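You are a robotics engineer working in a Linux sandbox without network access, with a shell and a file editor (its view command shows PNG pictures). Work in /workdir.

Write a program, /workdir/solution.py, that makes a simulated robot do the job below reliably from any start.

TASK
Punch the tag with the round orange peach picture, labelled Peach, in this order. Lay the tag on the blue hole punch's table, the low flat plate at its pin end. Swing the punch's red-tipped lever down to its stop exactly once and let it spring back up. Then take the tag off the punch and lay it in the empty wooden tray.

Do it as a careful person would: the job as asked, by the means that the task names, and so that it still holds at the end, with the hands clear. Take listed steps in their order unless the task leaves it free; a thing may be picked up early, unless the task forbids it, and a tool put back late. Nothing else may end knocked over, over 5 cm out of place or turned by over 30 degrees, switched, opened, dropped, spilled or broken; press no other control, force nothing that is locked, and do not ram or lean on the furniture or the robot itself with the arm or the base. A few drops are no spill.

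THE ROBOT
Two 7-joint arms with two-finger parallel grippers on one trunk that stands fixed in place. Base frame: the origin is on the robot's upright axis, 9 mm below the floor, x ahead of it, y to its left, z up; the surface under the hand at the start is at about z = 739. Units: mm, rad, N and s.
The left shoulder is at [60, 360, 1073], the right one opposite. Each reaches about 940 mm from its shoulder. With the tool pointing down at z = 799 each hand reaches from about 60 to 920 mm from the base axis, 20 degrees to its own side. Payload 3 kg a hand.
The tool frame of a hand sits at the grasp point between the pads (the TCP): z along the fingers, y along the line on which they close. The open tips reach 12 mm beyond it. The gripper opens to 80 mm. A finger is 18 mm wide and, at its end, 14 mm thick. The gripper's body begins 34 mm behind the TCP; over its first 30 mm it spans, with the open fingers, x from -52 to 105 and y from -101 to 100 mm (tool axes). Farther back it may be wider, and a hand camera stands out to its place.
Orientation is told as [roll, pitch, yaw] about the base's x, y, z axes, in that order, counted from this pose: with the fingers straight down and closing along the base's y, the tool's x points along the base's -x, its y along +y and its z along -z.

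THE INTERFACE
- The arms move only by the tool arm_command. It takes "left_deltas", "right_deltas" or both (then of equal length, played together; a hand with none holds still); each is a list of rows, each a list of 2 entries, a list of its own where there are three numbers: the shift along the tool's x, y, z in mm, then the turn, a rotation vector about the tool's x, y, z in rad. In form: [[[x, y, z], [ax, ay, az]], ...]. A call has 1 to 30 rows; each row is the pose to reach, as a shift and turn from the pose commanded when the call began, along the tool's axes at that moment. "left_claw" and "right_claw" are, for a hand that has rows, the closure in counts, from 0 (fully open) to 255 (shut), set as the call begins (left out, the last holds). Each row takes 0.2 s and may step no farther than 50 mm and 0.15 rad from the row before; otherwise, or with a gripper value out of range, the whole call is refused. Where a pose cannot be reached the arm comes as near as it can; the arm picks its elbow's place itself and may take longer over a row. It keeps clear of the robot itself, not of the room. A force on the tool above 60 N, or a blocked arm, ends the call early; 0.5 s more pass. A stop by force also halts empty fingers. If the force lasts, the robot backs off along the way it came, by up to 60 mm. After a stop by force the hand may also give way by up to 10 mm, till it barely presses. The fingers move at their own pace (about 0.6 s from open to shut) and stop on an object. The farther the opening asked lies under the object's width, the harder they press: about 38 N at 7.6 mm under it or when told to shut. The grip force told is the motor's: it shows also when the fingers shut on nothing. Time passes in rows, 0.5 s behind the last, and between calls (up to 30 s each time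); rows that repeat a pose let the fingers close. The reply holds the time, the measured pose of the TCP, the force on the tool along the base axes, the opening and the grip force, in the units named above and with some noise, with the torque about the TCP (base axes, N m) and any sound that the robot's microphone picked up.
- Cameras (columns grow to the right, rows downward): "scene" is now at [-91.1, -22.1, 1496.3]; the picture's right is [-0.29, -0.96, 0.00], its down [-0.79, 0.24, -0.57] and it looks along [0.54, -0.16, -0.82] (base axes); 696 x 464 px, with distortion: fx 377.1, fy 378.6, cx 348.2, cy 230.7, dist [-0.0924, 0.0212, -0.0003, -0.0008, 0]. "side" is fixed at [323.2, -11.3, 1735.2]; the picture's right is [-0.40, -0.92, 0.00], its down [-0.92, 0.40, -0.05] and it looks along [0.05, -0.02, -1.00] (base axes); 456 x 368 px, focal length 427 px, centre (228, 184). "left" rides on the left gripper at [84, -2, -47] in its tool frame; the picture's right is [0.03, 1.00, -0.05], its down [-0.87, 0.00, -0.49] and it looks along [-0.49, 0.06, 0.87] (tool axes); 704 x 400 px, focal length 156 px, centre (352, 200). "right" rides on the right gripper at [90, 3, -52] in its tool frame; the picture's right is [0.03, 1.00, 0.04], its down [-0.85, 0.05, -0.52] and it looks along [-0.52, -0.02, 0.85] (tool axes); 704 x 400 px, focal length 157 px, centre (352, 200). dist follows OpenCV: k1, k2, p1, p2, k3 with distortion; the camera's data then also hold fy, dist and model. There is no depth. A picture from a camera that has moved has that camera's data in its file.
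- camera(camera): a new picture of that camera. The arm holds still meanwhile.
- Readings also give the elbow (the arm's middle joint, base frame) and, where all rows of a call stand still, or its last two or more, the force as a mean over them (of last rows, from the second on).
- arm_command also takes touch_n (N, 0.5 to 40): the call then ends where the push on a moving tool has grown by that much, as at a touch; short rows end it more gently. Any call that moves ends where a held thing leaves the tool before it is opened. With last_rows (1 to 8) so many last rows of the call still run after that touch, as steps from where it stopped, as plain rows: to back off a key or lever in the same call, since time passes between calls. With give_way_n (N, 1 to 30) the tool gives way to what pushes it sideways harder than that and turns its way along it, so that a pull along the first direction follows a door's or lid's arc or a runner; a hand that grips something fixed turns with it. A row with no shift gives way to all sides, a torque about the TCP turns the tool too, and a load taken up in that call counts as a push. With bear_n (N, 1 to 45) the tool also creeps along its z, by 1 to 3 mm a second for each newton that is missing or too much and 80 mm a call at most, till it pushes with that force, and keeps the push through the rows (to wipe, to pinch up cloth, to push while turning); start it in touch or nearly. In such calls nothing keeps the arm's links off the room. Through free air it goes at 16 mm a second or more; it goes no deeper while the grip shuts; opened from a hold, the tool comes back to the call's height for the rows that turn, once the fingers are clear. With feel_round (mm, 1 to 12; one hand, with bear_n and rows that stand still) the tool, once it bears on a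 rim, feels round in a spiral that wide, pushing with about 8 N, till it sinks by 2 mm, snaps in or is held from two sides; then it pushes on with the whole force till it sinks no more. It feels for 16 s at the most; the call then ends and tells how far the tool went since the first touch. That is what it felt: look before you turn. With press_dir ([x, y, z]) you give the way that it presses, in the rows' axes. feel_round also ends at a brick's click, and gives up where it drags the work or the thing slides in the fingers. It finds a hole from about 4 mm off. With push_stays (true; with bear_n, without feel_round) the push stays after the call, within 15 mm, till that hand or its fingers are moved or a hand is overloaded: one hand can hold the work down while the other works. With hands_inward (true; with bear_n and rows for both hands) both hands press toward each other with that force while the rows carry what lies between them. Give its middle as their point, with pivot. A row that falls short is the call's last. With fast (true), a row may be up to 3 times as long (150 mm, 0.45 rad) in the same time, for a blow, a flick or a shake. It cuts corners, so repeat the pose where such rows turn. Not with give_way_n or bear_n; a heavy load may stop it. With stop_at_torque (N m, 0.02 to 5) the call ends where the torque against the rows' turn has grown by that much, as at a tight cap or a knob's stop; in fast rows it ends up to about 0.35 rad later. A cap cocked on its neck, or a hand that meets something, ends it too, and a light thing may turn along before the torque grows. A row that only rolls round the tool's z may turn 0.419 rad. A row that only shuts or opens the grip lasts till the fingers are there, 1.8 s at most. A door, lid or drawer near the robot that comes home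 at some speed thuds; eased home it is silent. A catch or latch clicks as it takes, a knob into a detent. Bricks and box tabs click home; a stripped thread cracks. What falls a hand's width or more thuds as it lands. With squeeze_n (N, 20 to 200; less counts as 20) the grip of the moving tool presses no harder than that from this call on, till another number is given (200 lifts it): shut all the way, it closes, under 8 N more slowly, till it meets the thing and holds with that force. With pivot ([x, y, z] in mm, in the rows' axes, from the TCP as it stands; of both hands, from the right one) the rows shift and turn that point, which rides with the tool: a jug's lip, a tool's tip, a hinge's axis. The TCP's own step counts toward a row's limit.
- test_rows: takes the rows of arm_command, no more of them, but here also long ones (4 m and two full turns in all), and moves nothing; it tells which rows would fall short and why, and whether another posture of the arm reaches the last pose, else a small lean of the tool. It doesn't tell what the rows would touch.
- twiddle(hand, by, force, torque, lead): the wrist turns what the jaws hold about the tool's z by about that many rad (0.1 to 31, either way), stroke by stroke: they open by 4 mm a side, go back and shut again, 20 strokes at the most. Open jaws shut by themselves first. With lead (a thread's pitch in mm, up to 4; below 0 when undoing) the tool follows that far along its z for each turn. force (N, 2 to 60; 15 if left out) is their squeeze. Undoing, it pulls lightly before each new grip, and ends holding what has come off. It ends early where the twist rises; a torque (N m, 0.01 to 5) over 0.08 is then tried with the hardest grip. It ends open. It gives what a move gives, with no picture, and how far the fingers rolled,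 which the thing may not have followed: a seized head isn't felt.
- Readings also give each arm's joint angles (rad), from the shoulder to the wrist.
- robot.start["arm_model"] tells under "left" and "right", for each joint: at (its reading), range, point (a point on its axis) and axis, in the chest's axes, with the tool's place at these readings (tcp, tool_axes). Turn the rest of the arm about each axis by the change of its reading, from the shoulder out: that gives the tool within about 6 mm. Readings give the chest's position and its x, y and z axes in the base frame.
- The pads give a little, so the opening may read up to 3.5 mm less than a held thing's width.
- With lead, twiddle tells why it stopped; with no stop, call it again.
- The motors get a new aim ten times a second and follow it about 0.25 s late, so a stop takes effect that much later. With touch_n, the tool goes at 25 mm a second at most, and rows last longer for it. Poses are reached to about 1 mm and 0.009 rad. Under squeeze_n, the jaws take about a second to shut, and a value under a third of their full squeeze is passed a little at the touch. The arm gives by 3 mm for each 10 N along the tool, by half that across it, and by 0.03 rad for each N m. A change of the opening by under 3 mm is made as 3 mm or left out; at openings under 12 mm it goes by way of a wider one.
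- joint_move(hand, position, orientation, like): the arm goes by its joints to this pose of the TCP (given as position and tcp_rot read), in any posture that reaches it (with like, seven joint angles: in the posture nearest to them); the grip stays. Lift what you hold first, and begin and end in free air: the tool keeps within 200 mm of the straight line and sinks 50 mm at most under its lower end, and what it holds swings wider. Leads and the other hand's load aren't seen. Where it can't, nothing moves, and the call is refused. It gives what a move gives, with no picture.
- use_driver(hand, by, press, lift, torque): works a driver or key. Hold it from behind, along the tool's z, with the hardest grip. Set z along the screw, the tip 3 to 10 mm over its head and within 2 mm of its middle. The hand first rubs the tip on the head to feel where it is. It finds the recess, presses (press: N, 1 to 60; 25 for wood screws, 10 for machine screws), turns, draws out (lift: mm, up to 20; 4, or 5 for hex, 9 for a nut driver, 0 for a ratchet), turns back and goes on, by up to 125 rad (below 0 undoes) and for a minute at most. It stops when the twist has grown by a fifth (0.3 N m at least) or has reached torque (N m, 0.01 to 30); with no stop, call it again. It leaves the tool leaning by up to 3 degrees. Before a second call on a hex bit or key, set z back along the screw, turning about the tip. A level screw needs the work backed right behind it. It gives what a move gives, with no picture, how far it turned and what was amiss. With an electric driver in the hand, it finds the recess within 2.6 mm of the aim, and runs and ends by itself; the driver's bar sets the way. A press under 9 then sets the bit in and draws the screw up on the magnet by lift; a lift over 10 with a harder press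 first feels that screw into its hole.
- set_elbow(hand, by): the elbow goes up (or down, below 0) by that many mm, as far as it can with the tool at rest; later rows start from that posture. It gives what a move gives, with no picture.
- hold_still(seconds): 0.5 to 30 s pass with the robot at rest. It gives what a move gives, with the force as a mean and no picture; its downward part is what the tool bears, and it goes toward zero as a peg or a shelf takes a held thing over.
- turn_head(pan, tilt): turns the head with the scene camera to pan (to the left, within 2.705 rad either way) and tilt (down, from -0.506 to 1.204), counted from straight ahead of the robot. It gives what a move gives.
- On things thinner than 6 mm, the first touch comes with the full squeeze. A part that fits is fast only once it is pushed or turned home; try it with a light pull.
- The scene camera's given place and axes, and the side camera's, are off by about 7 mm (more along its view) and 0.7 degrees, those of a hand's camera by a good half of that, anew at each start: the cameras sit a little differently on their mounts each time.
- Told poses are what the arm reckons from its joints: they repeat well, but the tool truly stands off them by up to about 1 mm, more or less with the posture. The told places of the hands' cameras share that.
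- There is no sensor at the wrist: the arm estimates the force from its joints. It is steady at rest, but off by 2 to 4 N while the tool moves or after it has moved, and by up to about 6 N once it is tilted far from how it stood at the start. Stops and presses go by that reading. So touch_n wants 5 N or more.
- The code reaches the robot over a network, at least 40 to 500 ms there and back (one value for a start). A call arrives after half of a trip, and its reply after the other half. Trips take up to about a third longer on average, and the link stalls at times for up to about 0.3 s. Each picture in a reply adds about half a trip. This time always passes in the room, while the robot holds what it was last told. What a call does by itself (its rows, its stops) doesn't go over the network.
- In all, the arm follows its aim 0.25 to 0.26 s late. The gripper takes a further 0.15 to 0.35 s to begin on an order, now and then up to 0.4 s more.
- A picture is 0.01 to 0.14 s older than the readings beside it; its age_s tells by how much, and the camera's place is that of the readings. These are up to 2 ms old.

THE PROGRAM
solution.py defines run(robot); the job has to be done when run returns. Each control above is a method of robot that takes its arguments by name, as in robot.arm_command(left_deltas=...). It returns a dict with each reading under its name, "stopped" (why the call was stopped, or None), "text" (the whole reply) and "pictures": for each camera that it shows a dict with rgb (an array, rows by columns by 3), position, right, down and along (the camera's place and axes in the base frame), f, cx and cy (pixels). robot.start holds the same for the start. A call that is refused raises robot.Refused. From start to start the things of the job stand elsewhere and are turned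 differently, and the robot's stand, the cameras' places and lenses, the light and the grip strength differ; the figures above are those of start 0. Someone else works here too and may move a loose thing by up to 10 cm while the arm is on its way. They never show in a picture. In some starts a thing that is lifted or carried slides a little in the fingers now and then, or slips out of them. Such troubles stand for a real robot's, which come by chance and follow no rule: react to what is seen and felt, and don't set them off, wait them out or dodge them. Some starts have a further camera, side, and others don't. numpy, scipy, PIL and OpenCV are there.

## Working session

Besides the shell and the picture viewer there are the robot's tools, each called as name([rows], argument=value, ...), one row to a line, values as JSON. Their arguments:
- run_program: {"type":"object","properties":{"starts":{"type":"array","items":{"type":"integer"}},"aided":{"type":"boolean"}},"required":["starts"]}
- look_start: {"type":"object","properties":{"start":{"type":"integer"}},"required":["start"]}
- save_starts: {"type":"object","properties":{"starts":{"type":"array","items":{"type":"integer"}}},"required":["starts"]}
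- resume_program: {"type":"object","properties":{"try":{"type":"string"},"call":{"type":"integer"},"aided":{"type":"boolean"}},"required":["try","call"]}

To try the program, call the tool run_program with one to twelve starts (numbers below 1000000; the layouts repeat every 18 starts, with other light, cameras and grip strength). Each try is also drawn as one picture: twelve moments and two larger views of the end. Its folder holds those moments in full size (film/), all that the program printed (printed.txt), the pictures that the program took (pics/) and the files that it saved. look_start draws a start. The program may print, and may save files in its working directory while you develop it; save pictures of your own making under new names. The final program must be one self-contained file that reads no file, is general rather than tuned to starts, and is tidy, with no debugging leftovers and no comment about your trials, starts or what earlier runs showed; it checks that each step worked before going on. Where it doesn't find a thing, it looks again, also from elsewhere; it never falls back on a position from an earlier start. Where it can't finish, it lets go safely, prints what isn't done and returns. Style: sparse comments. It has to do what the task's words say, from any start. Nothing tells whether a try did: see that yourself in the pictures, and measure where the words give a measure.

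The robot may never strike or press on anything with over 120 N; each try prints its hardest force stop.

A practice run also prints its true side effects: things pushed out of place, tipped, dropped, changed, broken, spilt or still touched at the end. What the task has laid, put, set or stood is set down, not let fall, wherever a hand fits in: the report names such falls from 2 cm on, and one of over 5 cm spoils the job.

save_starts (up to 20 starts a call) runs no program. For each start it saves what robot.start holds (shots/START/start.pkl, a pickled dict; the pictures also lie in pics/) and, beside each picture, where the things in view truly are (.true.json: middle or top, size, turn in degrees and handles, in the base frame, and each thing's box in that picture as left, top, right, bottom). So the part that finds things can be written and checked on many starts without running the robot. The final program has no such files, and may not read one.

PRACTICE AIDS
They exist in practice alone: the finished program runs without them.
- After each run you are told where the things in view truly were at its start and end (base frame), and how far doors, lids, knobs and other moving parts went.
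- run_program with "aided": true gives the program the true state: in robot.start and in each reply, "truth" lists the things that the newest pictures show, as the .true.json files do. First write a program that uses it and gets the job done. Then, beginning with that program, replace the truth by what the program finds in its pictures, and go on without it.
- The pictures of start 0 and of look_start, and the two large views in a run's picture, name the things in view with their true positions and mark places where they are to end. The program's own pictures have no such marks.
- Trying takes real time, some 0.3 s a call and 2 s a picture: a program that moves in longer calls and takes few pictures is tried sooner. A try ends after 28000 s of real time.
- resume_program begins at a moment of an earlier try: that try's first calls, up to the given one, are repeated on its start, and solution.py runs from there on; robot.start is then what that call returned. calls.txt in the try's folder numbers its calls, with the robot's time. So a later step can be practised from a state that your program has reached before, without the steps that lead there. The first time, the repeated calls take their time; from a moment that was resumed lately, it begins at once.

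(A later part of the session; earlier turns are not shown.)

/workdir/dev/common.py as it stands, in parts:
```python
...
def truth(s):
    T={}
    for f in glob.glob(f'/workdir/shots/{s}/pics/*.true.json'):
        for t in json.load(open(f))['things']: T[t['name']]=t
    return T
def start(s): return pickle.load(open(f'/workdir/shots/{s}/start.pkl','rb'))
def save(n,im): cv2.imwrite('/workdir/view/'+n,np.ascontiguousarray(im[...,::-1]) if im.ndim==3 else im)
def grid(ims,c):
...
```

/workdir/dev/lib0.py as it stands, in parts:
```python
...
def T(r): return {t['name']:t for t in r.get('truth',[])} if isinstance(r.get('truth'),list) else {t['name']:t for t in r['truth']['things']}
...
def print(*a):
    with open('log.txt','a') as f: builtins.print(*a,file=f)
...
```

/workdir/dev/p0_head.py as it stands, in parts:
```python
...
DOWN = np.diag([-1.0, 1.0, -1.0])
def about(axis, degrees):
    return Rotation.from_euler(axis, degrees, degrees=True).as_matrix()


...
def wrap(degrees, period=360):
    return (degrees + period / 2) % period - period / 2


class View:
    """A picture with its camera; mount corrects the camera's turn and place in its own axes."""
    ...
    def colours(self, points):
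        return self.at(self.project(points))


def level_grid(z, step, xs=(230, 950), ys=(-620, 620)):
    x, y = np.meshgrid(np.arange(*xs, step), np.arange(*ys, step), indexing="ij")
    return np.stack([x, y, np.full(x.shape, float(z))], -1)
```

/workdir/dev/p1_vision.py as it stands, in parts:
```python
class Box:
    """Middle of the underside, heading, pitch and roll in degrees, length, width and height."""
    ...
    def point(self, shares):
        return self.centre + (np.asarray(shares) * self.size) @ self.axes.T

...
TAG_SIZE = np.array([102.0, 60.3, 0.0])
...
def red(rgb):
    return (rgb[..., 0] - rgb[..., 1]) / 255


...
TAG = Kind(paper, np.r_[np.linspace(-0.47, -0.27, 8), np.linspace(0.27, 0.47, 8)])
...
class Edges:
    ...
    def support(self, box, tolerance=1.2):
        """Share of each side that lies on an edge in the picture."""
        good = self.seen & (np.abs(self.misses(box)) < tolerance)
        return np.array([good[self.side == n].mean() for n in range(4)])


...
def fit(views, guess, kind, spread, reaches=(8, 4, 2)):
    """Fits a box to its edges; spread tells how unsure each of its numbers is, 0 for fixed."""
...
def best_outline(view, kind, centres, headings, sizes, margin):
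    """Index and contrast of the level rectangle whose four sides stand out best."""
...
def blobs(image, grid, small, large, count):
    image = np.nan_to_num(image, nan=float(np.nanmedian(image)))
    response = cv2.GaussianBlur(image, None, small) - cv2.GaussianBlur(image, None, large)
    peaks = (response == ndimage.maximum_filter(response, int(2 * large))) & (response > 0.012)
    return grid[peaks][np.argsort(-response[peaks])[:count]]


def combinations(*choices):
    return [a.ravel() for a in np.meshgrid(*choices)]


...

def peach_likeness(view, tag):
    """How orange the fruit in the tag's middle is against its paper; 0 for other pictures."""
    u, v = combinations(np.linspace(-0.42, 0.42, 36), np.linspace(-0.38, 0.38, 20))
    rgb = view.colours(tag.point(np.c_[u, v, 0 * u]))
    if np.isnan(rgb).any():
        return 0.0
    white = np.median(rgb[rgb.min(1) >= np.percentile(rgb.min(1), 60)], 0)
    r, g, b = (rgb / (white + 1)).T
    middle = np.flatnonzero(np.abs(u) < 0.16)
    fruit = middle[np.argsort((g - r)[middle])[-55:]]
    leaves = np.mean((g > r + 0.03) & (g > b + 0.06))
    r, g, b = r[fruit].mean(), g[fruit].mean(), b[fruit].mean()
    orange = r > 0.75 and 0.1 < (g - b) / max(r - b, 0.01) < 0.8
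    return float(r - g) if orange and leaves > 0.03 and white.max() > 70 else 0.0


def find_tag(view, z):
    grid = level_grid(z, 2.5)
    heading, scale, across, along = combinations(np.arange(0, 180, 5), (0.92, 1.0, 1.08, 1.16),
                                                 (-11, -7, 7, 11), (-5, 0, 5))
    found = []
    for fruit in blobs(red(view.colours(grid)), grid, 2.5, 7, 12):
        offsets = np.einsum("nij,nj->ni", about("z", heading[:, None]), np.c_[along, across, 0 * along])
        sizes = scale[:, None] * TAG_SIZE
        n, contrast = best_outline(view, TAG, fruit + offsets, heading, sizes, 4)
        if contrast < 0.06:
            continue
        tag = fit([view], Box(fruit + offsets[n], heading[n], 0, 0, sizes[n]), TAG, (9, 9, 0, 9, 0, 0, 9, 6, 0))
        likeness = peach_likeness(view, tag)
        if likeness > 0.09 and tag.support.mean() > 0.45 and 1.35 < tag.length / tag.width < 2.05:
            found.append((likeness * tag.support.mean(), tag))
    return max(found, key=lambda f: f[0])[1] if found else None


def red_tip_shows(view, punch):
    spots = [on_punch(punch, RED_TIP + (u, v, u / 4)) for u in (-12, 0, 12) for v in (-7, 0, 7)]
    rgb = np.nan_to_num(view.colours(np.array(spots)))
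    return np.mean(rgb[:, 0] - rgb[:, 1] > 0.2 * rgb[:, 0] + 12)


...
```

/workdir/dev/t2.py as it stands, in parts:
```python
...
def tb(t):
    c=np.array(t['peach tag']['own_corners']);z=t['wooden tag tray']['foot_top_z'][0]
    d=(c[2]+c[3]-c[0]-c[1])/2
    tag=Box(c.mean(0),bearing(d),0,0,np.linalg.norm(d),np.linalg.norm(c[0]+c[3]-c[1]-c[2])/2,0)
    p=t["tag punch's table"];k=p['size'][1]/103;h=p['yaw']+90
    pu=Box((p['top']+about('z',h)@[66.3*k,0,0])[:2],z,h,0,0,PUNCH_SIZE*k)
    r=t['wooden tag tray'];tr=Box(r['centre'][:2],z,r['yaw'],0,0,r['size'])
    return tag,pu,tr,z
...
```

```bash
cd /workdir/dev && cat common.py t2.py lib0.py e6.py pics.py crop.py
```

```text
import json,glob,pickle,numpy as np,cv2
def truth(s):
    T={}
    for f in glob.glob(f'/workdir/shots/{s}/pics/*.true.json'):
        for t in json.load(open(f))['things']: T[t['name']]=t
    return T
def start(s): return pickle.load(open(f'/workdir/shots/{s}/start.pkl','rb'))
def save(n,im): cv2.imwrite('/workdir/view/'+n,np.ascontiguousarray(im[...,::-1]) if im.ndim==3 else im)
def grid(ims,c):
    h=max(i.shape[0] for i in ims);w=max(i.shape[1] for i in ims)
    r=(len(ims)+c-1)//c
    G=np.zeros((r*h,c*w,3),np.uint8)
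    for k,i in enumerate(ims):
        if i.ndim==2: i=np.dstack([i]*3)
        G[k//c*h:k//c*h+i.shape[0],k%c*w:k%c*w+i.shape[1]]=i
    return G
from common import *
import time,sys
exec(open('p0_head.py').read()+open('p1_vision.py').read())
def tb(t):
    c=np.array(t['peach tag']['own_corners']);z=t['wooden tag tray']['foot_top_z'][0]
    d=(c[2]+c[3]-c[0]-c[1])/2
    tag=Box(c.mean(0),bearing(d),0,0,np.linalg.norm(d),np.linalg.norm(c[0]+c[3]-c[1]-c[2])/2,0)
    p=t["tag punch's table"];k=p['size'][1]/103;h=p['yaw']+90
    pu=Box((p['top']+about('z',h)@[66.3*k,0,0])[:2],z,h,0,0,PUNCH_SIZE*k)
    r=t['wooden tag tray'];tr=Box(r['centre'][:2],z,r['yaw'],0,0,r['size'])
    return tag,pu,tr,z
def err(a,b,per=180):
    if a is None: return '   -   '
    return '%3.0f/%3.0f'%(np.linalg.norm((a.centre-b.centre)[:2]),wrap(a.heading-b.heading,per))
if __name__=='__main__':
  for s in eval(sys.argv[1]):
    t=truth(s%18);d=start(s);tag,pu,tr,z=tb(t);t0=time.time()
    V=[View(d['pictures'][k]) for k in('scene','left','right')]
    hz=min(d['left_position'][2],d['right_position'][2])
    zz=desk_height(V,hz-450,hz-170)
    print('%2d dz%4.0f'%(s,zz-z),'tag',*[err(find_tag(v,zz+20),tag) for v in V],'| pu',*[err(find_punch(v,zz),pu,360) for v in V],'| tr',*[err(find_tray(v,zz),tr) for v in V],'%.0fs'%(time.time()-t0),flush=True)
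import numpy as np, cv2, pickle
from scipy.spatial.transform import Rotation as Rot
DOWN = np.diag([-1.0, 1.0, -1.0])
UP = np.array([0,0,1.0])
def rot(axis, deg):
    a=np.asarray(axis,float); return Rot.from_rotvec(a/np.linalg.norm(a)*np.radians(deg)).as_matrix()
def Rz(d): return rot([0,0,1],d)
def Rx(d): return rot([1,0,0],d)
def Ry(d): return rot([0,1,0],d)
class Arm:
    def __init__(s, robot, side):
        s.robot, s.side = robot, side
        s.take(robot.start); s.p, s.R = s.mp.copy(), s.mR.copy()
    def take(s, r):
        s.last = r
        s.mp = np.array(r[s.side+'_position'], float)
        s.mR = Rot.from_euler('xyz', r[s.side+'_tcp_rot']).as_matrix() @ DOWN
        s.force = np.array(r[s.side+'_wrist_force'], float)
        s.width = r[s.side+'_grip_width']
    def rows(s, poses, width=None, **kw):
        for i in range(0,len(poses),30):
            part=poses[i:i+30]
            rows=[[(s.R.T@(p-s.p)).tolist(), Rot.from_matrix(s.R.T@R).as_rotvec().tolist()] for p,R in part]
            a={s.side+'_deltas':rows}
            if width is not None: a[s.side+'_claw']=int(round(255*(1-width/80)))
            r=s.robot.arm_command(**a,**kw); s.take(r)
            if r['stopped']:
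                print('STOP',r['stopped']); s.p,s.R=s.mp.copy(),s.mR.copy(); return r
            s.p,s.R=np.array(part[-1][0],float),part[-1][1]
        return r
    def move(s,p=None,R=None,step=40,turn=0.13,width=None,hold=0,**kw):
        p=s.p if p is None else np.array(p,float); R=s.R if R is None else R
        w=Rot.from_matrix(R@s.R.T).as_rotvec()
        n=max(1,int(np.ceil(max(np.linalg.norm(p-s.p)/step,np.linalg.norm(w)/turn))))
        poses=[(s.p+(p-s.p)*k/n,Rot.from_rotvec(w*k/n).as_matrix()@s.R) for k in range(1,n+1)]
        return s.rows(poses+[poses[-1]]*hold,width,**kw)
    def log(s,t=''):
        print(t,s.side,'p',s.mp.round(1),'err',(s.mp-s.p).round(1),'F',s.force,'w',s.width,'g',s.last[s.side+'_gripper_force'])
def T(r): return {t['name']:t for t in r.get('truth',[])} if isinstance(r.get('truth'),list) else {t['name']:t for t in r['truth']['things']}
def tilt(head,th,sgn=1): return Rz(head)@Ry(-th)@Rz(90*sgn)@DOWN
import builtins
def print(*a):
    with open('log.txt','a') as f: builtins.print(*a,file=f)
np.set_printoptions(suppress=True,linewidth=200)
class Plane:
    def __init__(s,arm,o,head): s.arm,s.o,s.head,s.F=arm,np.array(o,float),head,Rz(head)
    def tcp(s,x,z,th,w,y=0,d=0):
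        a=np.radians(th);t=np.array([np.sin(a),0,-np.cos(a)]);n=np.array([np.cos(a),0,np.sin(a)])
        return s.o+s.F@(np.array([x,y,z])-(12-d)*t+w/2*n)
    def go(s,x,z,th,w,y=0,d=0,tag='',**kw):
        r=s.arm.move(s.tcp(x,z,th,w,y,d),tilt(s.head,th),width=w,**kw); s.log(f'{tag} {x:.0f} {z:.0f} th{th:.0f} w{w:.0f}'); return r
    def log(s,t):
        tr=T(s.arm.last); c=tr.get('peach tag')
        print(t,'| err',(s.arm.mp-s.arm.p).round(1),'w',s.arm.width,'F',s.arm.force,'|',None if c is None else ((np.array(c['own_corners']+[c['centre']])-s.o)@s.F).round().astype(int).tolist())
def extra(r):
    x=[l for l in r['text'].split('\n') if not l.startswith(('time_s','left_','right_','chest','head','left joints','right joints'))]
    if x: print('   TEXT',x)
def run(robot):
    t=T(robot.start); L=Arm(robot,'left'); R=Arm(robot,'right')
    c=np.array(t['peach tag']['own_corners']);near=(c[0]+c[1])/2;far=(c[2]+c[3])/2;h=np.degrees(np.arctan2(*(far-near)[1::-1]))
    z0=t['wooden tag tray']['foot_top_z'][0]; H=near[2]-z0; Lt=np.linalg.norm(far-near); k=Lt/102
    P=Plane(R,[*near[:2],z0],h)
    L.move(P.o+P.F@[60,220,300],P.F@Rz(-90)@DOWN)
    R.move(P.tcp(-30,150,40,46),tilt(h,40),width=46)
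    def pic(): robot.camera(camera='right')
    def depth():
        c=np.array(T(R.last)['peach tag']['own_corners']); q=(c-R.mp)@R.mR; print('in tool',q.round(1).tolist()); return 12-q[:2,2].mean()
    P.go(-15,25,40,46); P.go(-15,11.5,40,46,step=10)
    P.go((H-11.5)*.84+1,11.5,40,46,step=4)
    R.move(width=0,hold=5); P.log('closed'); pic()
    R.move(R.p+[0,0,60],step=10); P.log('up')
    Lf=Lt-depth()
    tb=t["tag punch's table"]; hp=tb['yaw']+90; top=np.array(tb['top'])
    stop=top+Rz(hp)@[tb['size'][1]/2,0,0]; Hp=top[2]-z0
    Q=Plane(R,[*stop[:2],z0],hp)
    x0=-58*k
    Q.go(x0-Lf*.707-15,Hp+Lf*.707+15,45,0,step=25)
    Q.go(x0-Lf*.707,Hp+Lf*.707+3,45,0,step=10)
    for f in (0.5,1):
        u=np.linspace(0,1,50); a=np.radians(45)*(1-f*(1-u**2))
        Q.go(x0-Lf*np.cos(a).mean(),max(34.5,Hp+Lf*np.sin(a).mean()),45,0,step=5)
    z=max(34.5,Hp+Lf*np.sin(a).mean());run=Lf*np.cos(a).mean()
    Q.go(-3-run,z,45,0,step=4)
    R.move(width=20,hold=2); Q.log('open')
    R.move(width=56,hold=2); Q.log('open')
    R.move(R.p+Q.F@[-20,0,0],step=5); Q.log('back')
    R.move(R.p+[0,0,90],width=0)
    lv=t['tag punch lever']; pv=np.array(lv['pivot']); hd=np.array(lv['handles'][0])
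    v=Q.F.T@(hd-pv); v=v*(1+6/105)
    def at(a): return pv+Q.F@Ry(a)@v+[0,0,12]
    R.move(at(0)+[0,0,40],Q.F@DOWN); R.move(at(0)+[0,0,10],step=10); pic()
    for a in (0,3,7,12,17,20,22,23,24,25,26,27,28,29,30):
        r=R.move(at(a),step=3,hold=3); lv=T(r).get('tag punch lever',{})
        print('lever',a,lv.get('now'),(R.mp-R.p).round(1),R.mp[2]-z0,R.force)
        if lv.get('now',0)>=21 and R.force[2]>25 or R.force[2]>48: break
    pic()
    R.rows([(at(b),R.R) for b in np.linspace(a,-8,14)]); R.move(R.p+[0,0,30]); pic()
    c=(np.array(T(R.last)['peach tag']['own_corners'])-Q.o)@Q.F; e=c[:2].mean(0)
    Q.go(e[0]-15,90,38,44); Q.go(e[0]-12,15,38,44,step=20,hold=1)
    r=Q.go(e[0]-12,0,38,44,step=1,touch_n=5); extra(r)
    zt=(R.mp-Q.tcp(e[0]-12,0,38,44))[2]; print('zt',zt)
    Q.go(e[0]+3.5,zt+0.3,38,44,step=3); pic()
    Q.go(e[0]+7,zt+8,38,44,step=3); pic()
    R.move(width=0,hold=5); Q.log('closed'); pic()
    R.move(R.p+Q.F@[-55,0,0],step=8); Q.log('out')
    R.move(R.p+Q.F@[0,0,70],step=15); Q.log('up'); Lf=Lt-depth()
    tr=t['wooden tag tray'];ht=(tr['yaw']+90)%180-90;tc=np.array(tr['centre'])
    W=Plane(R,[*tc[:2],z0],ht); x0=Lt/2+5
    def shape(th,f):
        a=np.radians(90-th)*(1-f*(1-u**2)); return x0-Lf*np.cos(a).mean(),7+Lf*np.sin(a).mean()
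    for th in (40,35,30,25,20,15,10,5):
        ps=[(W.tcp(*shape(th,f),th,0),tilt(ht,th)) for f in(0,1)]
        r=robot.test_rows(right_deltas=[[(R.R.T@(p-R.p)).tolist(), Rot.from_matrix(R.R.T@M).as_rotvec().tolist()] for p,M in ps]); print(th,r['text'])
        if 'would fall short' not in r['text']: break
    x,z=shape(th,0); extra(W.go(x,z+25,th,0,step=25)); 
    for f in (0,.2,.4,.6,.8,1): extra(W.go(*shape(th,f),th,0,step=5))
    pic(); x,z=shape(th,1)
    W.go(x-2,z-10,th,0,step=5)
    R.move(width=20,hold=2); W.log('open')
    R.move(width=40,hold=2); W.log('open'); pic()
    R.move(R.p+[0,0,100],step=15); W.log('up'); pic()
import sys,glob
from common import *
run=sys.argv[1]; sc=float(sys.argv[2]); cols=int(sys.argv[3])
fs=sorted(f for f in glob.glob(f'/workdir/runs/{run}*/pics/*.png') if '/000_' not in f)
if len(sys.argv)>4: fs=[fs[int(i)] for i in sys.argv[4].split(',')]
print([f.split('/')[-1] for f in fs])
save('a.png',grid([cv2.resize(cv2.imread(f)[...,::-1],None,fx=sc,fy=sc,interpolation=cv2.INTER_CUBIC) for f in fs],cols))
import sys,glob
from common import *
run=sys.argv[1]; sc=float(sys.argv[2]); cols=int(sys.argv[3]); x0,x1,y0,y1=map(int,sys.argv[4].split(','))
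fs=sorted(f for f in glob.glob(f'/workdir/runs/{run}*/pics/*.png') if '/000_' not in f)
if len(sys.argv)>5: fs=[fs[int(i)] for i in sys.argv[5].split(',')]
print([f.split('/')[-1] for f in fs])
save('a.png',grid([cv2.resize((255*(cv2.imread(f)[y0:y1,x0:x1,::-1][::-1,::-1]/255.)**0.7).astype(np.uint8),None,fx=sc,fy=sc,interpolation=cv2.INTER_CUBIC) for f in fs],cols))
```

```bash
cd /workdir/dev && cat > t3.py <<'E'
from t2 import *
for s in (0,1,2):
    t=truth(s%18);d=start(s);tag,pu,tr,z=tb(t)
    for k in ('scene','left'):
        v=View(d['pictures'][k]); g=level_grid(z+20,2.5)
        B=blobs(red(v.colours(g)),g,2.5,7,12)
        dist=np.linalg.norm(B[:,:2]-tag.centre[:2],axis=1)
        print(s,k,dist.round(0),'like',peach_likeness(v,tag))
        f=fit([v],tag,TAG,(9,9,0,9,0,0,9,6,0)); print('  ',(f.numbers-tag.numbers).round(1),f.support,peach_likeness(v,f))
E
python3 t3.py
```

```text
0 scene [186. 173. 697. 675.  29. 153. 206. 204. 822. 305. 320. 795.] like 0.0
   [-2.6  5.4  0.   0.5  0.   0.  16.   7.6  0. ] [0.4375 0.1875 0.6875 0.5   ] 0.0
0 left [200. 219.  10. 690. 754. 268. 254. 300. 199. 602. 325. 416.] like 0.0
   [ 2.7  2.7  0.   0.4  0.   0.  -2.6 -0.7  0. ] [1.     1.     0.9375 1.    ] 0.0
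1 scene [701.  15. 202. 187. 263. 732. 772. 240. 862. 927. 431. 311.] like 0.0
   [ 1.9  1.8  0.   0.2  0.   0.  -1.1  1.   0. ] [0.3125 0.     0.8125 0.8125] 0.0
1 left [213. 237. 699. 752. 791.   8. 355. 267. 250. 318. 293. 302.] like 0.0
   [-2.7  1.2  0.  -0.   0.   0.  -0.7 -0.   0. ] [1. 1. 1. 1.] 0.0
2 scene [769. 226. 203.  20. 291. 802. 341. 352. 376. 288. 230. 358.] like 0.0
   [-7.2 11.   0.   0.3  0.   0.   0.4  0.   0. ] [1.  1.  1.  0.5] 0.0
2 left [801. 247. 277. 736.   8. 301. 224. 347. 293. 178. 202. 355.] like 0.0
   [ 0.  -0.2  0.  -0.6  0.   0.   1.2  1.2  0. ] [1.    1.    0.875 1.   ] 0.0
```

View /workdir/start0/pics/000_scene.png

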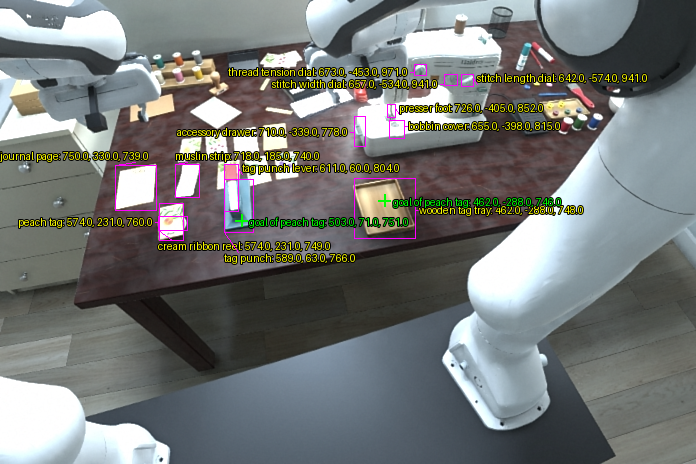

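```bash
cd /workdir/dev && cat > t3.py <<'E'
from t2 import *
ims=[]
for s in range(0,36):
    t=truth(s%18);d=start(s);tag,pu,tr,z=tb(t)
    for k in ('left',):
        v=View(d['pictures'][k])
        f=fit([v],tag,TAG,(9,9,0,9,0,0,9,6,0))
        u,w=np.meshgrid(np.linspace(.6,-.6,180),np.linspace(.7,-.7,124),indexing='ij')
        ims.append(np.nan_to_num(v.colours(f.point(np.stack([u,w,0*u],-1)))).astype(np.uint8))
save('a.png',grid(ims,9))
print(t.keys())
E
python3 t3.py
```

```text
dict_keys(['peach tag', "tag punch's table", 'tag punch lever', 'wooden tag tray', 'cream ribbon reel', 'thread tension dial', 'muslin strip', 'bobbin cover', 'tag punch', 'brown thread bobbin', 'apple tag', 'presser foot', 'accessory drawer', 'feed dog', 'journal page', 'plum tag'])
```

View /workdir/view/a.png

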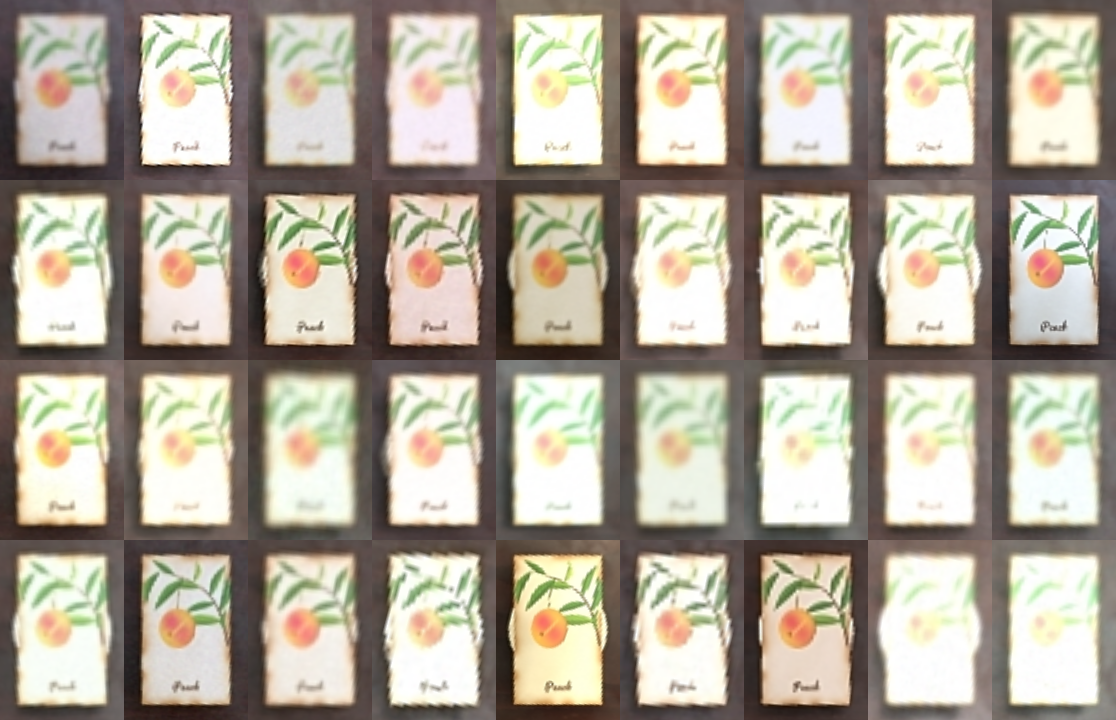

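```bash
cd /workdir/dev && cat > t3.py <<'E'
from t2 import *
ims=[]
for s in (11,17,31,34,35,24):
    t=truth(s%18);d=start(s);tag,pu,tr,z=tb(t)
    v=View(d['pictures']['left'])
    g=level_grid(z,1.2,(tag.centre[0]-90,tag.centre[0]+420),(tag.centre[1]-300,tag.centre[1]+180))
    ims.append(np.nan_to_num(v.colours(g)).astype(np.uint8)[::-1,::-1])
save('a.png',grid(ims,3))
E
python3 t3.py
```

```text
(no output)
```

View /workdir/view/a.png

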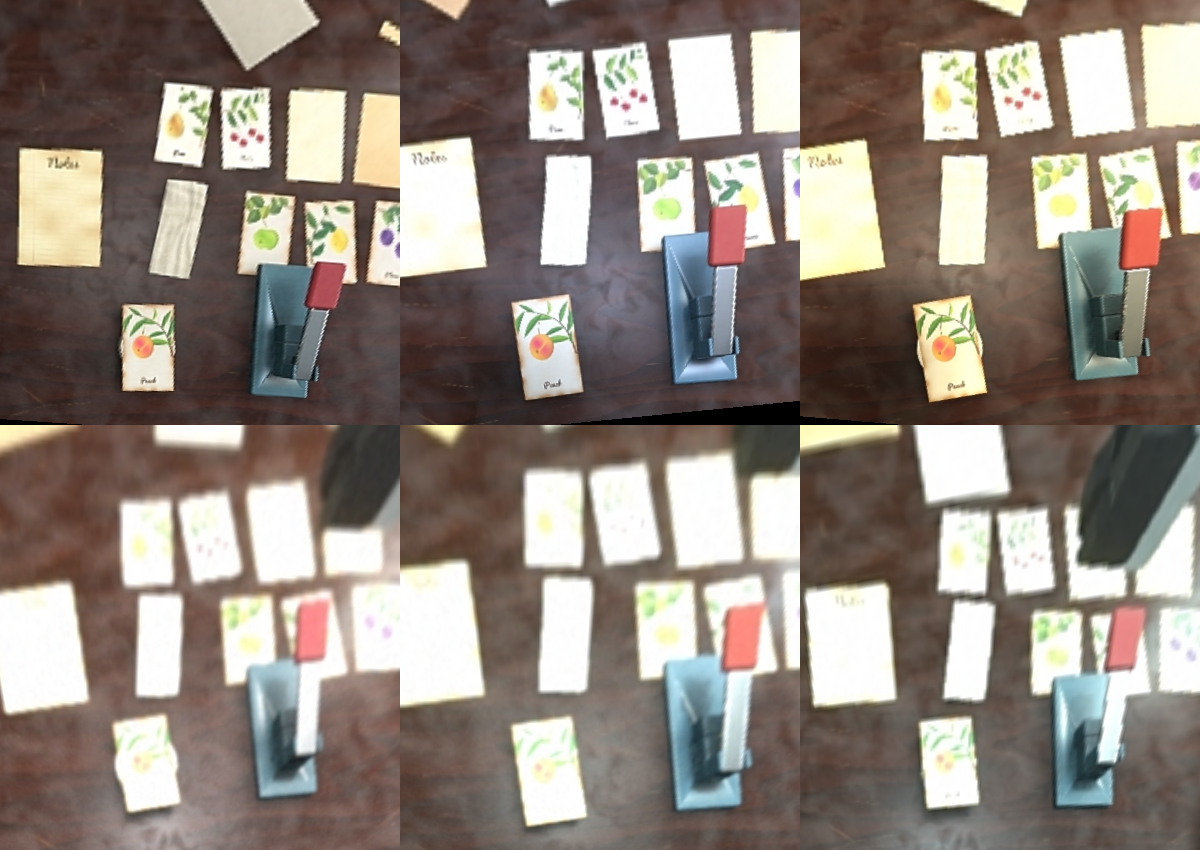

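```bash
cd /workdir/dev && cat > t3.py <<'E'
from t2 import *
import t2
def feats(view, tag):
    u, v = np.meshgrid(np.linspace(-0.42, 0.42, 43), np.linspace(-0.38, 0.38, 23), indexing="ij")
    rgb = view.colours(tag.point(np.stack([u, v, 0 * u], -1)))
    if np.isnan(rgb).any(): return None
    darkest = rgb.min(-1)
    white = np.median(rgb[darkest >= np.percentile(darkest, 60)], 0)
    tint = rgb / (white + 1)
    smooth = cv2.GaussianBlur(tint, None, 2.2)
    redness = np.where(np.abs(u) < 0.12, smooth[..., 0] - smooth[..., 1], -1)
    at = np.unravel_index(redness.argmax(), u.shape)
    r, g, b = smooth[at]
    gr=tint[...,1]-tint[...,0]
    lv=[np.maximum(gr[m],0).mean() for m in (u>0.15,u<-0.15)]
    return np.array([r,r-g,(g-b)/max(r-b,.01),u[at],v[at],max(lv),min(lv),white.max()])
out=[]
for s in range(0,58):
    t=truth(s%18);d=start(s);T,pu,tr,z=tb(t)
    for k in ('scene','left','right'):
        view=View(d['pictures'][k])
        grid_ = level_grid(z+20, 2.5)
        heading, scale, across, along = combinations(np.arange(0, 180, 5), (0.92, 1.0, 1.08, 1.16),(-11, -7, 7, 11), (-5, 0, 5))
        for i,fruit in enumerate(blobs(red(view.colours(grid_)), grid_, 2.5, 7, 16)):
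            offsets = np.einsum("nij,nj->ni", about("z", heading[:, None]), np.c_[along, across, 0 * along])
            sizes = scale[:, None] * TAG_SIZE
            n, contrast = best_outline(view, TAG, fruit + offsets, heading, sizes, 4)
            if contrast < 0.06: continue
            tag = fit([view], Box(fruit + offsets[n], heading[n], 0, 0, sizes[n]), TAG, (9, 9, 0, 9, 0, 0, 9, 6, 0))
            f=feats(view,tag)
            if f is None: continue
            out.append((s,k,i,np.linalg.norm((tag.centre-T.centre)[:2]),contrast,tag.support.mean(),tag.length,tag.width,*f))
pickle.dump(out,open('/tmp/cand.pkl','wb'))
E
time python3 t3.py; cat > t4.py <<'E'
import pickle,numpy as np
np.set_printoptions(suppress=True,linewidth=200,precision=2)
o=pickle.load(open('/tmp/cand.pkl','rb'))
print('i dist contrast support L W r r-g hue u v lv lv2 white')
for k in ('scene','left','right'):
    A=np.array([x[2:] for x in o if x[1]==k]);S=np.array([x[0] for x in o if x[1]==k]);g=A[:,1]<45
    print(k,len(set(S[g])),g.sum(),(~g).sum())
    if g.any(): print(np.percentile(A[g],[0,5,50,95,100],axis=0))
    B=A[~g]; B=B[(B[:,7]>.04)&(B[:,8]>.1)&(B[:,6]>.75)&(B[:,3]>.4)]; print(' false',len(B)); print(B[np.argsort(-B[:,7])][:8])
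E
python3 t4.py
```

```text
i dist contrast support L W r r-g hue u v lv lv2 white
scene 58 58 672
[[  0.     3.53   0.35   0.94  96.54  57.08   0.94   0.08   0.17  -0.02  -0.1    0.03   0.   181.83]
 [  0.     3.89   0.41   0.95  97.26  57.86   0.95   0.13   0.25  -0.     0.07   0.04   0.   204.75]
 [  1.    13.31   0.51   1.   108.18  64.15   0.97   0.29   0.36   0.02   0.1    0.05   0.   246.86]
 [  4.    23.99   0.6    1.   115.65  68.17   0.99   0.38   0.53   0.02   0.14   0.07   0.   255.  ]
 [  5.    29.44   0.61   1.   116.8   68.88   1.01   0.41   0.68   0.04   0.14   0.09   0.01 255.  ]]
 false 102
[[  1.   774.6    0.09   0.58 124.24  61.28   0.96   0.63   0.16  -0.1    0.38   0.05   0.02 236.95]
 [  3.   696.66   0.07   0.48  97.69  54.69   0.97   0.56   0.17   0.1   -0.03   0.     0.   255.  ]
 [  1.   721.36   0.11   0.67 116.12  69.78   0.89   0.52   0.18  -0.1   -0.17   0.01   0.   247.27]
 [  1.   691.08   0.2    0.78 112.21  51.81   0.85   0.52   0.17   0.1    0.1    0.     0.   254.46]
 [  4.   695.12   0.17   0.5  114.48  67.93   0.9    0.51   0.15   0.1    0.17   0.     0.   255.  ]
 [  2.   752.74   0.1    0.53 100.93  64.39   0.93   0.5    0.19   0.1   -0.24   0.     0.   254.7 ]
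 [  2.   710.53   0.11   0.58 115.59  63.22   0.91   0.47   0.13   0.1    0.21   0.     0.   254.87]
 [  1.   729.05   0.08   0.55 103.58  60.23   0.93   0.45   0.19   0.02   0.14   0.     0.   254.84]]
left 56 56 598
[[  0.     0.4    0.32   0.83  96.55  57.25   0.96   0.06   0.11  -0.04  -0.14   0.01   0.   212.03]
 [  0.     0.92   0.41   0.95  98.78  58.5    0.97   0.11   0.19  -0.02  -0.1    0.02   0.   223.24]
 [  3.     3.62   0.51   0.98 107.9   63.99   0.98   0.22   0.39   0.04   0.14   0.04   0.   254.39]
 [  5.     7.65   0.59   1.   115.45  68.22   1.01   0.37   0.54   0.04   0.14   0.06   0.   255.  ]
 [  6.    10.24   0.63   1.   116.39  69.21   1.03   0.41   0.71   0.04   0.14   0.08   0.   255.  ]]
 false 88
[[  1.   684.9    0.23   0.53  91.98  64.41   0.95   0.65   0.1   -0.1    0.     0.01   0.   254.58]
 [  2.   689.34   0.21   0.61  97.8   63.03   0.98   0.57   0.13   0.1   -0.03   0.     0.   242.58]
 [  2.   705.37   0.15   0.62 101.17  67.48   0.93   0.56   0.14  -0.1    0.1    0.01   0.   228.12]
 [  0.   803.47   0.08   0.78 105.56  56.88   0.8    0.55   0.23  -0.1   -0.17   0.07   0.02 219.39]
 [  0.   771.43   0.24   0.64 107.91  67.85   0.92   0.55   0.2    0.1   -0.1    0.01   0.   245.81]
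 [  2.   709.07   0.17   0.73 120.48  69.3    0.91   0.55   0.13   0.06  -0.14   0.     0.   254.94]
 [  4.   706.82   0.08   0.61 126.57  63.06   0.84   0.53   0.17   0.1   -0.38   0.     0.   235.86]
 [  3.   724.95   0.19   0.7  108.98  66.84   0.87   0.53   0.13   0.1   -0.14   0.01   0.   237.33]]
right 47 47 691
[[  0.     0.4    0.19   0.69  96.02  57.35   0.94   0.12   0.18  -0.02  -0.1    0.02   0.   160.19]
 [  0.     2.17   0.4    0.97  98.93  59.42   0.97   0.25   0.21  -0.01  -0.04   0.03   0.   203.4 ]
 [  0.     5.94   0.54   0.98 107.36  63.76   0.99   0.36   0.34   0.02   0.1    0.05   0.   241.76]
 [  3.    13.7    0.66   1.   114.67  68.88   1.05   0.47   0.47   0.02   0.13   0.06   0.   254.98]
 [  5.    22.5    0.69   1.   115.95  70.25   1.07   0.49   0.51   0.04   0.14   0.07   0.01 255.  ]]
 false 127
[[  1.   148.27   0.11   0.48 103.28  64.25   1.85   1.15   0.16   0.02   0.1    0.08   0.   111.71]
 [  2.   184.09   0.08   0.42  89.66  62.69   1.52   0.9    0.12  -0.04  -0.38   0.06   0.03 139.36]
 [  1.   177.37   0.14   0.53 113.38  56.21   1.48   0.8    0.14   0.1    0.07   0.04   0.   138.91]
 [  0.   156.86   0.09   0.59  96.96  48.29   1.42   0.77   0.14   0.06  -0.1    0.04   0.   137.98]
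 [  7.   720.62   0.07   0.53 112.65  63.38   1.01   0.68   0.12   0.1    0.38   0.     0.   253.92]
 [  0.   714.97   0.1    0.5   87.63  58.67   1.02   0.63   0.15   0.     0.1    0.09   0.   242.65]
 [  3.   766.3    0.14   0.7  112.64  57.59   0.96   0.61   0.16   0.1    0.1    0.     0.   254.69]
 [  1.   809.08   0.13   0.59  98.12  59.91   0.92   0.61   0.13   0.08   0.1    0.     0.   254.06]]
real	1m31.128s
user	1m29.427s
sys	0m0.645s
```

```bash
cd /workdir/dev && cat > t4.py <<'E'
from t2 import *
np.set_printoptions(suppress=True,linewidth=200,precision=1)
M=[]
for s in range(58):
    d=start(s);R=Rotation.from_euler('xyz',d['right_tcp_rot']).as_matrix()@DOWN;p=d['pictures']['right']
    a=np.array(p['along'])@R
    M.append([*((np.array(p['position'])-d['right_position'])@R),np.degrees(np.arctan2(-a[0],a[2])),np.degrees(np.arctan(200/p['f']))])
print(np.min(M,0),np.max(M,0))
for s in range(18):
    t=truth(s);tag,pu,tr,z=tb(t);lv=t['tag punch lever'];k=pu.length/160.5
    print(s,'k%.3f'%k,'tag %.1f %.3f H%.1f'%(tag.length/k,tag.length/tag.width,(tag.centre[2]-z)),(np.array(lv['pivot'])-pu.centre)@pu.axes/k,(np.array(lv['handles'][0])-pu.centre)@pu.axes/k,'%.1f'%((t["tag punch's table"]['top'][2]-z)/k),'tray',((tr.centre-pu.centre)@pu.axes)[:2],'%.0f'%wrap(tr.heading-pu.heading,180),tr.size,tag.centre[:2])
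print(lv);print(t['peach tag']);print(t["tag punch's table"]);print(t['tag punch'])
E
python3 t4.py; ls /workdir/runs; grep -h "fall short" /workdir/runs/*/log.txt | head -5
```

```text
[ 84.4  -6.3 -50.7  29.8  46.2] [ 94.8   5.5 -44.6  38.5  52.9]
0 k1.000 tag 102.0 1.700 H21.0 [-46.1  -0.9  47. ] [54.4 -0.4 77. ] 12.0 tray [ -89.5 -362.4] 1 [161. 118.  17.] [574.  230.5]
1 k1.000 tag 101.7 1.697 H21.0 [-45.3   0.3  46. ] [54.8  0.8 77. ] 12.0 tray [ -40.3 -145. ] -35 [155. 132.  17.] [465.  244.2]
2 k1.097 tag 102.1 1.684 H21.0 [-46.2   0.1  47.4] [55.1 -0.  77.5] 11.8 tray [ -74.3 -142.3] -19 [182. 134.  20.] [541.5 290.8]
3 k1.078 tag 102.4 1.691 H22.0 [-45.8   0.1  46.4] [54.8 -0.3 77. ] 11.1 tray [-103.4 -250.2] 42 [174. 137.  20.] [429.5 370.8]
4 k1.058 tag 101.6 1.693 H19.0 [-45.5   0.5  46.3] [54.9  0.9 76.5] 11.3 tray [-102.4 -313. ] 71 [162. 132.  19.] [519.2 274.2]
5 k0.961 tag 102.0 1.690 H20.0 [-46.4   0.3  46.8] [54.2  0.1 77. ] 12.5 tray [ -72.5 -338.6] -70 [159. 116.  17.] [542. 167.]
6 k0.961 tag 101.9 1.696 H19.0 [-46.5  -0.3  46.8] [54.4  1.  77. ] 11.4 tray [-134.9 -237.8] 75 [152. 120.  16.] [544.8 247.2]
7 k1.058 tag 102.1 1.698 H20.0 [-45.4   0.4  47.2] [55.   0.  77.5] 12.3 tray [ -95.1 -400.2] 46 [153. 130.  19.] [492. 350.]
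8 k1.078 tag 101.6 1.677 H20.0 [-45.9  -0.4  46.4] [54.4  0.7 77. ] 12.1 tray [ -58.1 -322.3] -33 [163. 130.  19.] [553.5 268.5]
9 k1.107 tag 102.1 1.687 H21.0 [-45.4   0.   46.1] [55.3 -0.2 76.8] 11.7 tray [-102.2 -369.9] -32 [167. 145.  19.] [537.  265.5]
10 k0.990 tag 102.1 1.687 H19.0 [-46.   -0.1  46.5] [55.6  0.4 76.7] 11.1 tray [ -47.5 -315.6] 51 [149. 120.  19.] [480.8 347.5]
11 k0.981 tag 102.0 1.695 H19.0 [-45.9   0.4  45.9] [54.3  0.3 76.5] 11.2 tray [-107.6 -308.7] 16 [148. 134.  16.] [488.  207.5]
12 k1.058 tag 101.0 1.667 H22.0 [-45.4  -0.7  46.3] [54.5 -0.6 76.5] 11.3 tray [ -72.6 -249.6] -11 [166. 139.  17.] [484.5 325.5]
13 k1.107 tag 101.7 1.694 H22.0 [-46.3   0.1  47. ] [53.5  0.4 76.8] 11.7 tray [ -86.3 -445.6] 56 [176. 144.  18.] [453.  381.8]
14 k0.981 tag 101.8 1.670 H20.0 [-45.8   0.3  46.9] [54.6  0.7 76.5] 11.2 tray [ -90.5 -233.7] -32 [160. 134.  17.] [504.8 335.5]
15 k1.078 tag 101.6 1.698 H20.0 [-45.8  -0.8  46.4] [54.6 -1.1 76.1] 11.1 tray [-108.1 -275.3] 64 [162. 145.  20.] [540.2 298.8]
16 k0.971 tag 102.4 1.690 H19.0 [-45.6  -0.1  46.3] [54.7 -1.3 77.2] 11.3 tray [-145.7 -305.2] -3 [154. 116.  17.] [522.  296.5]
17 k1.097 tag 102.4 1.682 H21.0 [-45.3   0.4  46.5] [55.3  0.6 77.5] 11.8 tray [ -92.  -447.7] -21 [170. 141.  18.] [466.5 358.5]
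{'name': 'tag punch lever', 'centre': [540.0, 182.0, 866.0], 'handles': [[575.0, 184.0, 880.0]], 'moves': 'turns', 'axis': [-0.08, 1.0, 0.0], 'pivot': [465.0, 176.0, 846.0], 'now': -0.0, 'shut_open': [0.0, 21.0], 'box': [220, 60, 259, 167]}
{'name': 'peach tag', 'centre': [466.0, 358.0, 816.0], 'corners': [[527.0, 334.0, 816.0], [517.0, 400.0, 816.0], [406.0, 383.0, 816.0], [416.0, 317.0, 816.0]], 'top_z': 817.0, 'own_corners': [[406.0, 383.0, 816.0], [416.0, 317.0, 816.0], [527.0, 334.0, 816.0], [517.0, 400.0, 816.0]], 'lies_open': 1.0, 'box': [339, 34, 388, 123]}
{'name': "tag punch's table", 'top': [442.0, 174.0, 808.0], 'size': [75.0, 113.0], 'yaw': -86.0}
{'name': 'tag punch', 'centre': [515.0, 180.0, 824.0], 'size': [75.0, 177.0, 58.0], 'yaw': -86.0, 'tilt': 0, 'foot_top_z': [795.0, 853.0], 'box': [209, 33, 286, 154]}
002_start0
003_start0
004_start0
005_start0
006_start0
006_start2
006_start3
006_start6
007_start0
007_start6
```

```bash
cd /workdir/dev && python3 - <<'E'
s=open('p1_vision.py').read()
a=s.index('def peach_likeness');b=s.index('def red_tip_shows')
s=s[:a]+'''def peach_likeness(view, tag):
    """How orange the round fruit in the tag's middle is against its paper; 0 for other pictures."""
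    u, v = np.meshgrid(np.arange(-42, 43, 2), np.arange(-22, 23, 2), indexing="ij")
    rgb = view.colours(tag.point(np.stack([u / TAG_SIZE[0], v / TAG_SIZE[1], 0 * u], -1)))
    if np.isnan(rgb).any():
        return 0.0
    darkest = rgb.min(-1)
    tint = rgb / (np.median(rgb[darkest >= np.percentile(darkest, 60)], 0) + 1)
    r, g, b = np.moveaxis(cv2.GaussianBlur(tint, None, 2.2), -1, 0)
    fruit = np.unravel_index(np.argmax((r - g) * (np.abs(u) < 9) * (np.abs(v) < 13)), u.shape)
    radius = np.hypot(u - u[fruit], v - v[fruit])
    redness = (r - g)[radius < 9].mean() - max((r - g)[(radius > 17) & (radius < 25)].mean(), 0)
    hue = (g - b)[fruit] / max((r - b)[fruit], 0.01)
    leaves = np.maximum(tint[..., 1] - tint[..., 0], 0).mean()
    return float(redness) if 0.8 < r[fruit] < 1.3 and 0.05 < hue < 0.75 and leaves > 0.003 else 0.0


def find_tag(view, desk):
    grid = level_grid(desk + 15, 2.5)
    heading, scale, across, along = combinations(np.arange(-90, 90, 5), (0.86, 0.94, 1.02, 1.1, 1.18),
                                                 (-11, -7, 7, 11), (-5, 0, 5))
    found = []
    for fruit in blobs(red(view.colours(grid)), grid, 2.5, 7, 12):
        offsets = np.einsum("nij,nj->ni", about("z", heading[:, None]), np.c_[along, across, 0 * along])
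        sizes = scale[:, None] * TAG_SIZE
        n, contrast = best_outline(view, TAG, fruit + offsets, heading, sizes, 4)
        if contrast < 0.1:
            continue
        tag = fit([view], Box(fruit + offsets[n], heading[n], 0, 0, sizes[n]), TAG, (9, 9, 0, 9, 0, 0, 9, 6, 0))
        likeness = peach_likeness(view, tag)
        if likeness > 0.07 and tag.support.mean() > 0.6 and 1.45 < tag.length / tag.width < 1.95:
            found.append((likeness * tag.support.mean() * contrast, tag))
    return max(found, key=lambda f: f[0])[1] if found else None


'''+s[b:]
open('p1_vision.py','w').write(s)
E
(python3 t2.py "range(0,29)" > o1.txt & python3 t2.py "range(29,58)" > o2.txt; wait); cat o1.txt o2.txt | cut -c1-38 | paste - - -
```

```text
 0 dz  -5 tag  35/  0   3/  0  13/ -0 	 1 dz  -2 tag  22/ -0   6/ -0  17/  0 	 2 dz   6 tag  25/  0   6/ -1  24/ -0 
 3 dz   4 tag  10/  0   7/  0  21/  0 	 4 dz   4 tag  12/  1 733/-57  24/  0 	 5 dz  -1 tag  27/ -0   6/  0  20/ -0 
 6 dz   1 tag  24/  0   5/  0  24/ -0 	 7 dz   5 tag  37/  1   2/  0  24/  1 	 8 dz  -6 tag   6/  1   6/  0 281/ -8 
 9 dz  12 tag  20/  0  17/ -0  42/  1 	10 dz  -6 tag   8/  0   4/  0 261/ -9 	11 dz  -3 tag   4/ -0  11/ -0  19/  0 
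12 dz   2 tag  21/ -0   9/ -0   5/ -0 	13 dz   3 tag   8/ -0   3/  0  24/ -0 	14 dz   2 tag  11/  1   9/  0  20/ -0 
15 dz   4 tag  29/  0   9/  0  11/ -0 	16 dz   9 tag  49/ -0   3/ -0  31/  0 	17 dz   3 tag  19/  0   1/ -0  30/  0 
18 dz   4 tag  23/  0   9/  0  35/  0 	19 dz  -4 tag  29/ -0   6/ -0 268/ -8 	20 dz   5 tag  37/ -0   2/  0  24/  0 
21 dz   3 tag   2/ -0   4/  0 276/ -9 	22 dz  -3 tag  24/ -0   6/  0  15/ -0 	23 dz  -2 tag  21/  0   4/ -0  20/ -1 
24 dz  -4 tag   8/ -0    -     20/ -0 	25 dz   9 tag   8/  1   6/ -0 276/ -7 	26 dz   7 tag  33/  0   6/  0  28/  0 
27 dz  10 tag   5/ -0   7/ -0  28/ -0 	28 dz  -5 tag  31/  1   5/  1  27/ -0 	29 dz  10 tag  23/  0   6/  0 248/ -8 
30 dz  -8 tag  11/ -0   2/  0 294/ -8 	31 dz  -6 tag   5/ -1   4/  0  20/ -1 	32 dz -10 tag  14/  0   3/  0  19/  0 
33 dz -10 tag  21/ -1   3/  0  28/ -1 	34 dz  -2 tag    -       -     19/ -1 	35 dz   5 tag  10/ -1 247/  2 286/ -8 
36 dz   8 tag  14/ -1  11/ -0  36/ -0 	37 dz  -0 tag  17/  1   6/ -0  17/  0 	38 dz   2 tag  22/ -1  12/ -0  23/ -0 
39 dz  -4 tag  10/ -1   4/  0  21/  0 	40 dz   3 tag   3/  1  12/  0  31/  0 	41 dz   4 tag  27/ -1   8/  0  25/  0 
42 dz  -1 tag  19/  0  10/ -0  20/ -0 	43 dz   5 tag  17/  1   4/  0  20/  0 	44 dz   1 tag  25/ -1   6/  0  22/  0 
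45 dz   2 tag  36/ -0   5/  0  17/ -0 	46 dz  -8 tag   7/ -0   6/ -0  16/  0 	47 dz  -4 tag  27/ -0   4/  0  24/  0 
48 dz   1 tag  10/ -0   6/  0 311/  1 	49 dz  -4 tag  16/  0   5/ -0  15/  0 	50 dz   3 tag  26/  0   1/ -0  25/ -0 
51 dz  -6 tag  14/  1   6/ -0  25/ -0 	52 dz   2 tag  31/ -0   6/ -0 246/ -9 	53 dz  11 tag  21/ -0   4/ -0 291/ -9 
54 dz   1 tag  36/ -0   8/  1  23/  0 	55 dz   3 tag  24/  0   6/ -0  25/  0 	56 dz   7 tag  14/ -0  12/ -0  19/ -0 
57 dz   7 tag  24/ -0   5/ -0 266/ -8 		
```

```bash
cd /workdir/dev && cat > t3.py <<'E'
from t2 import *
import t2
out=[]
orig=t2.peach_likeness
def pl(view,tag):
    l=orig(view,tag)
    if tag.support.mean()>0.6 and 1.45 < tag.length / tag.width < 1.95:
        u, v = np.meshgrid(np.arange(-42, 43, 2), np.arange(-22, 23, 2), indexing="ij")
        rgb = view.colours(tag.point(np.stack([u / TAG_SIZE[0], v / TAG_SIZE[1], 0 * u], -1)))
        if not np.isnan(rgb).any(): out.append(dict(s=s,k=k,d=np.linalg.norm((tag.centre-T.centre)[:2]),l=l,sup=tag.support.mean(),L=tag.length/T.length,asp=tag.length/tag.width,rgb=rgb))
    return l
t2.peach_likeness=pl
for s in eval(sys.argv[1]):
    t=truth(s%18);d=start(s);T,pu,tr,z=tb(t)
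    for k in ('scene','left','right'): find_tag(View(d['pictures'][k]),z)
pickle.dump(out,open(sys.argv[2],'wb'))
E
(python3 t3.py "range(0,29)" /tmp/c1.pkl & python3 t3.py "range(29,58)" /tmp/c2.pkl; wait)
cat > t4.py <<'E'
from common import *
o=pickle.load(open('/tmp/c1.pkl','rb'))+pickle.load(open('/tmp/c2.pkl','rb'))
F=sorted([c for c in o if c['d']>50 and c['l']>0.04],key=lambda c:-c['l']);G=sorted([c for c in o if c['d']<50],key=lambda c:c['l'])
print(len(o),len(F),len(G))
def im(c): 
    i=cv2.resize(c['rgb'][::-1,::-1].astype(np.uint8),None,fx=3,fy=3); cv2.putText(i,'%.2f'%c['l'],(0,125),0,.45,(0,0,0));return i
save('a.png',grid([im(c) for c in F[:32]+G[:16]+G[16::10][:16]],16))
E
python3 t4.py
```

```text
858 175 160
```

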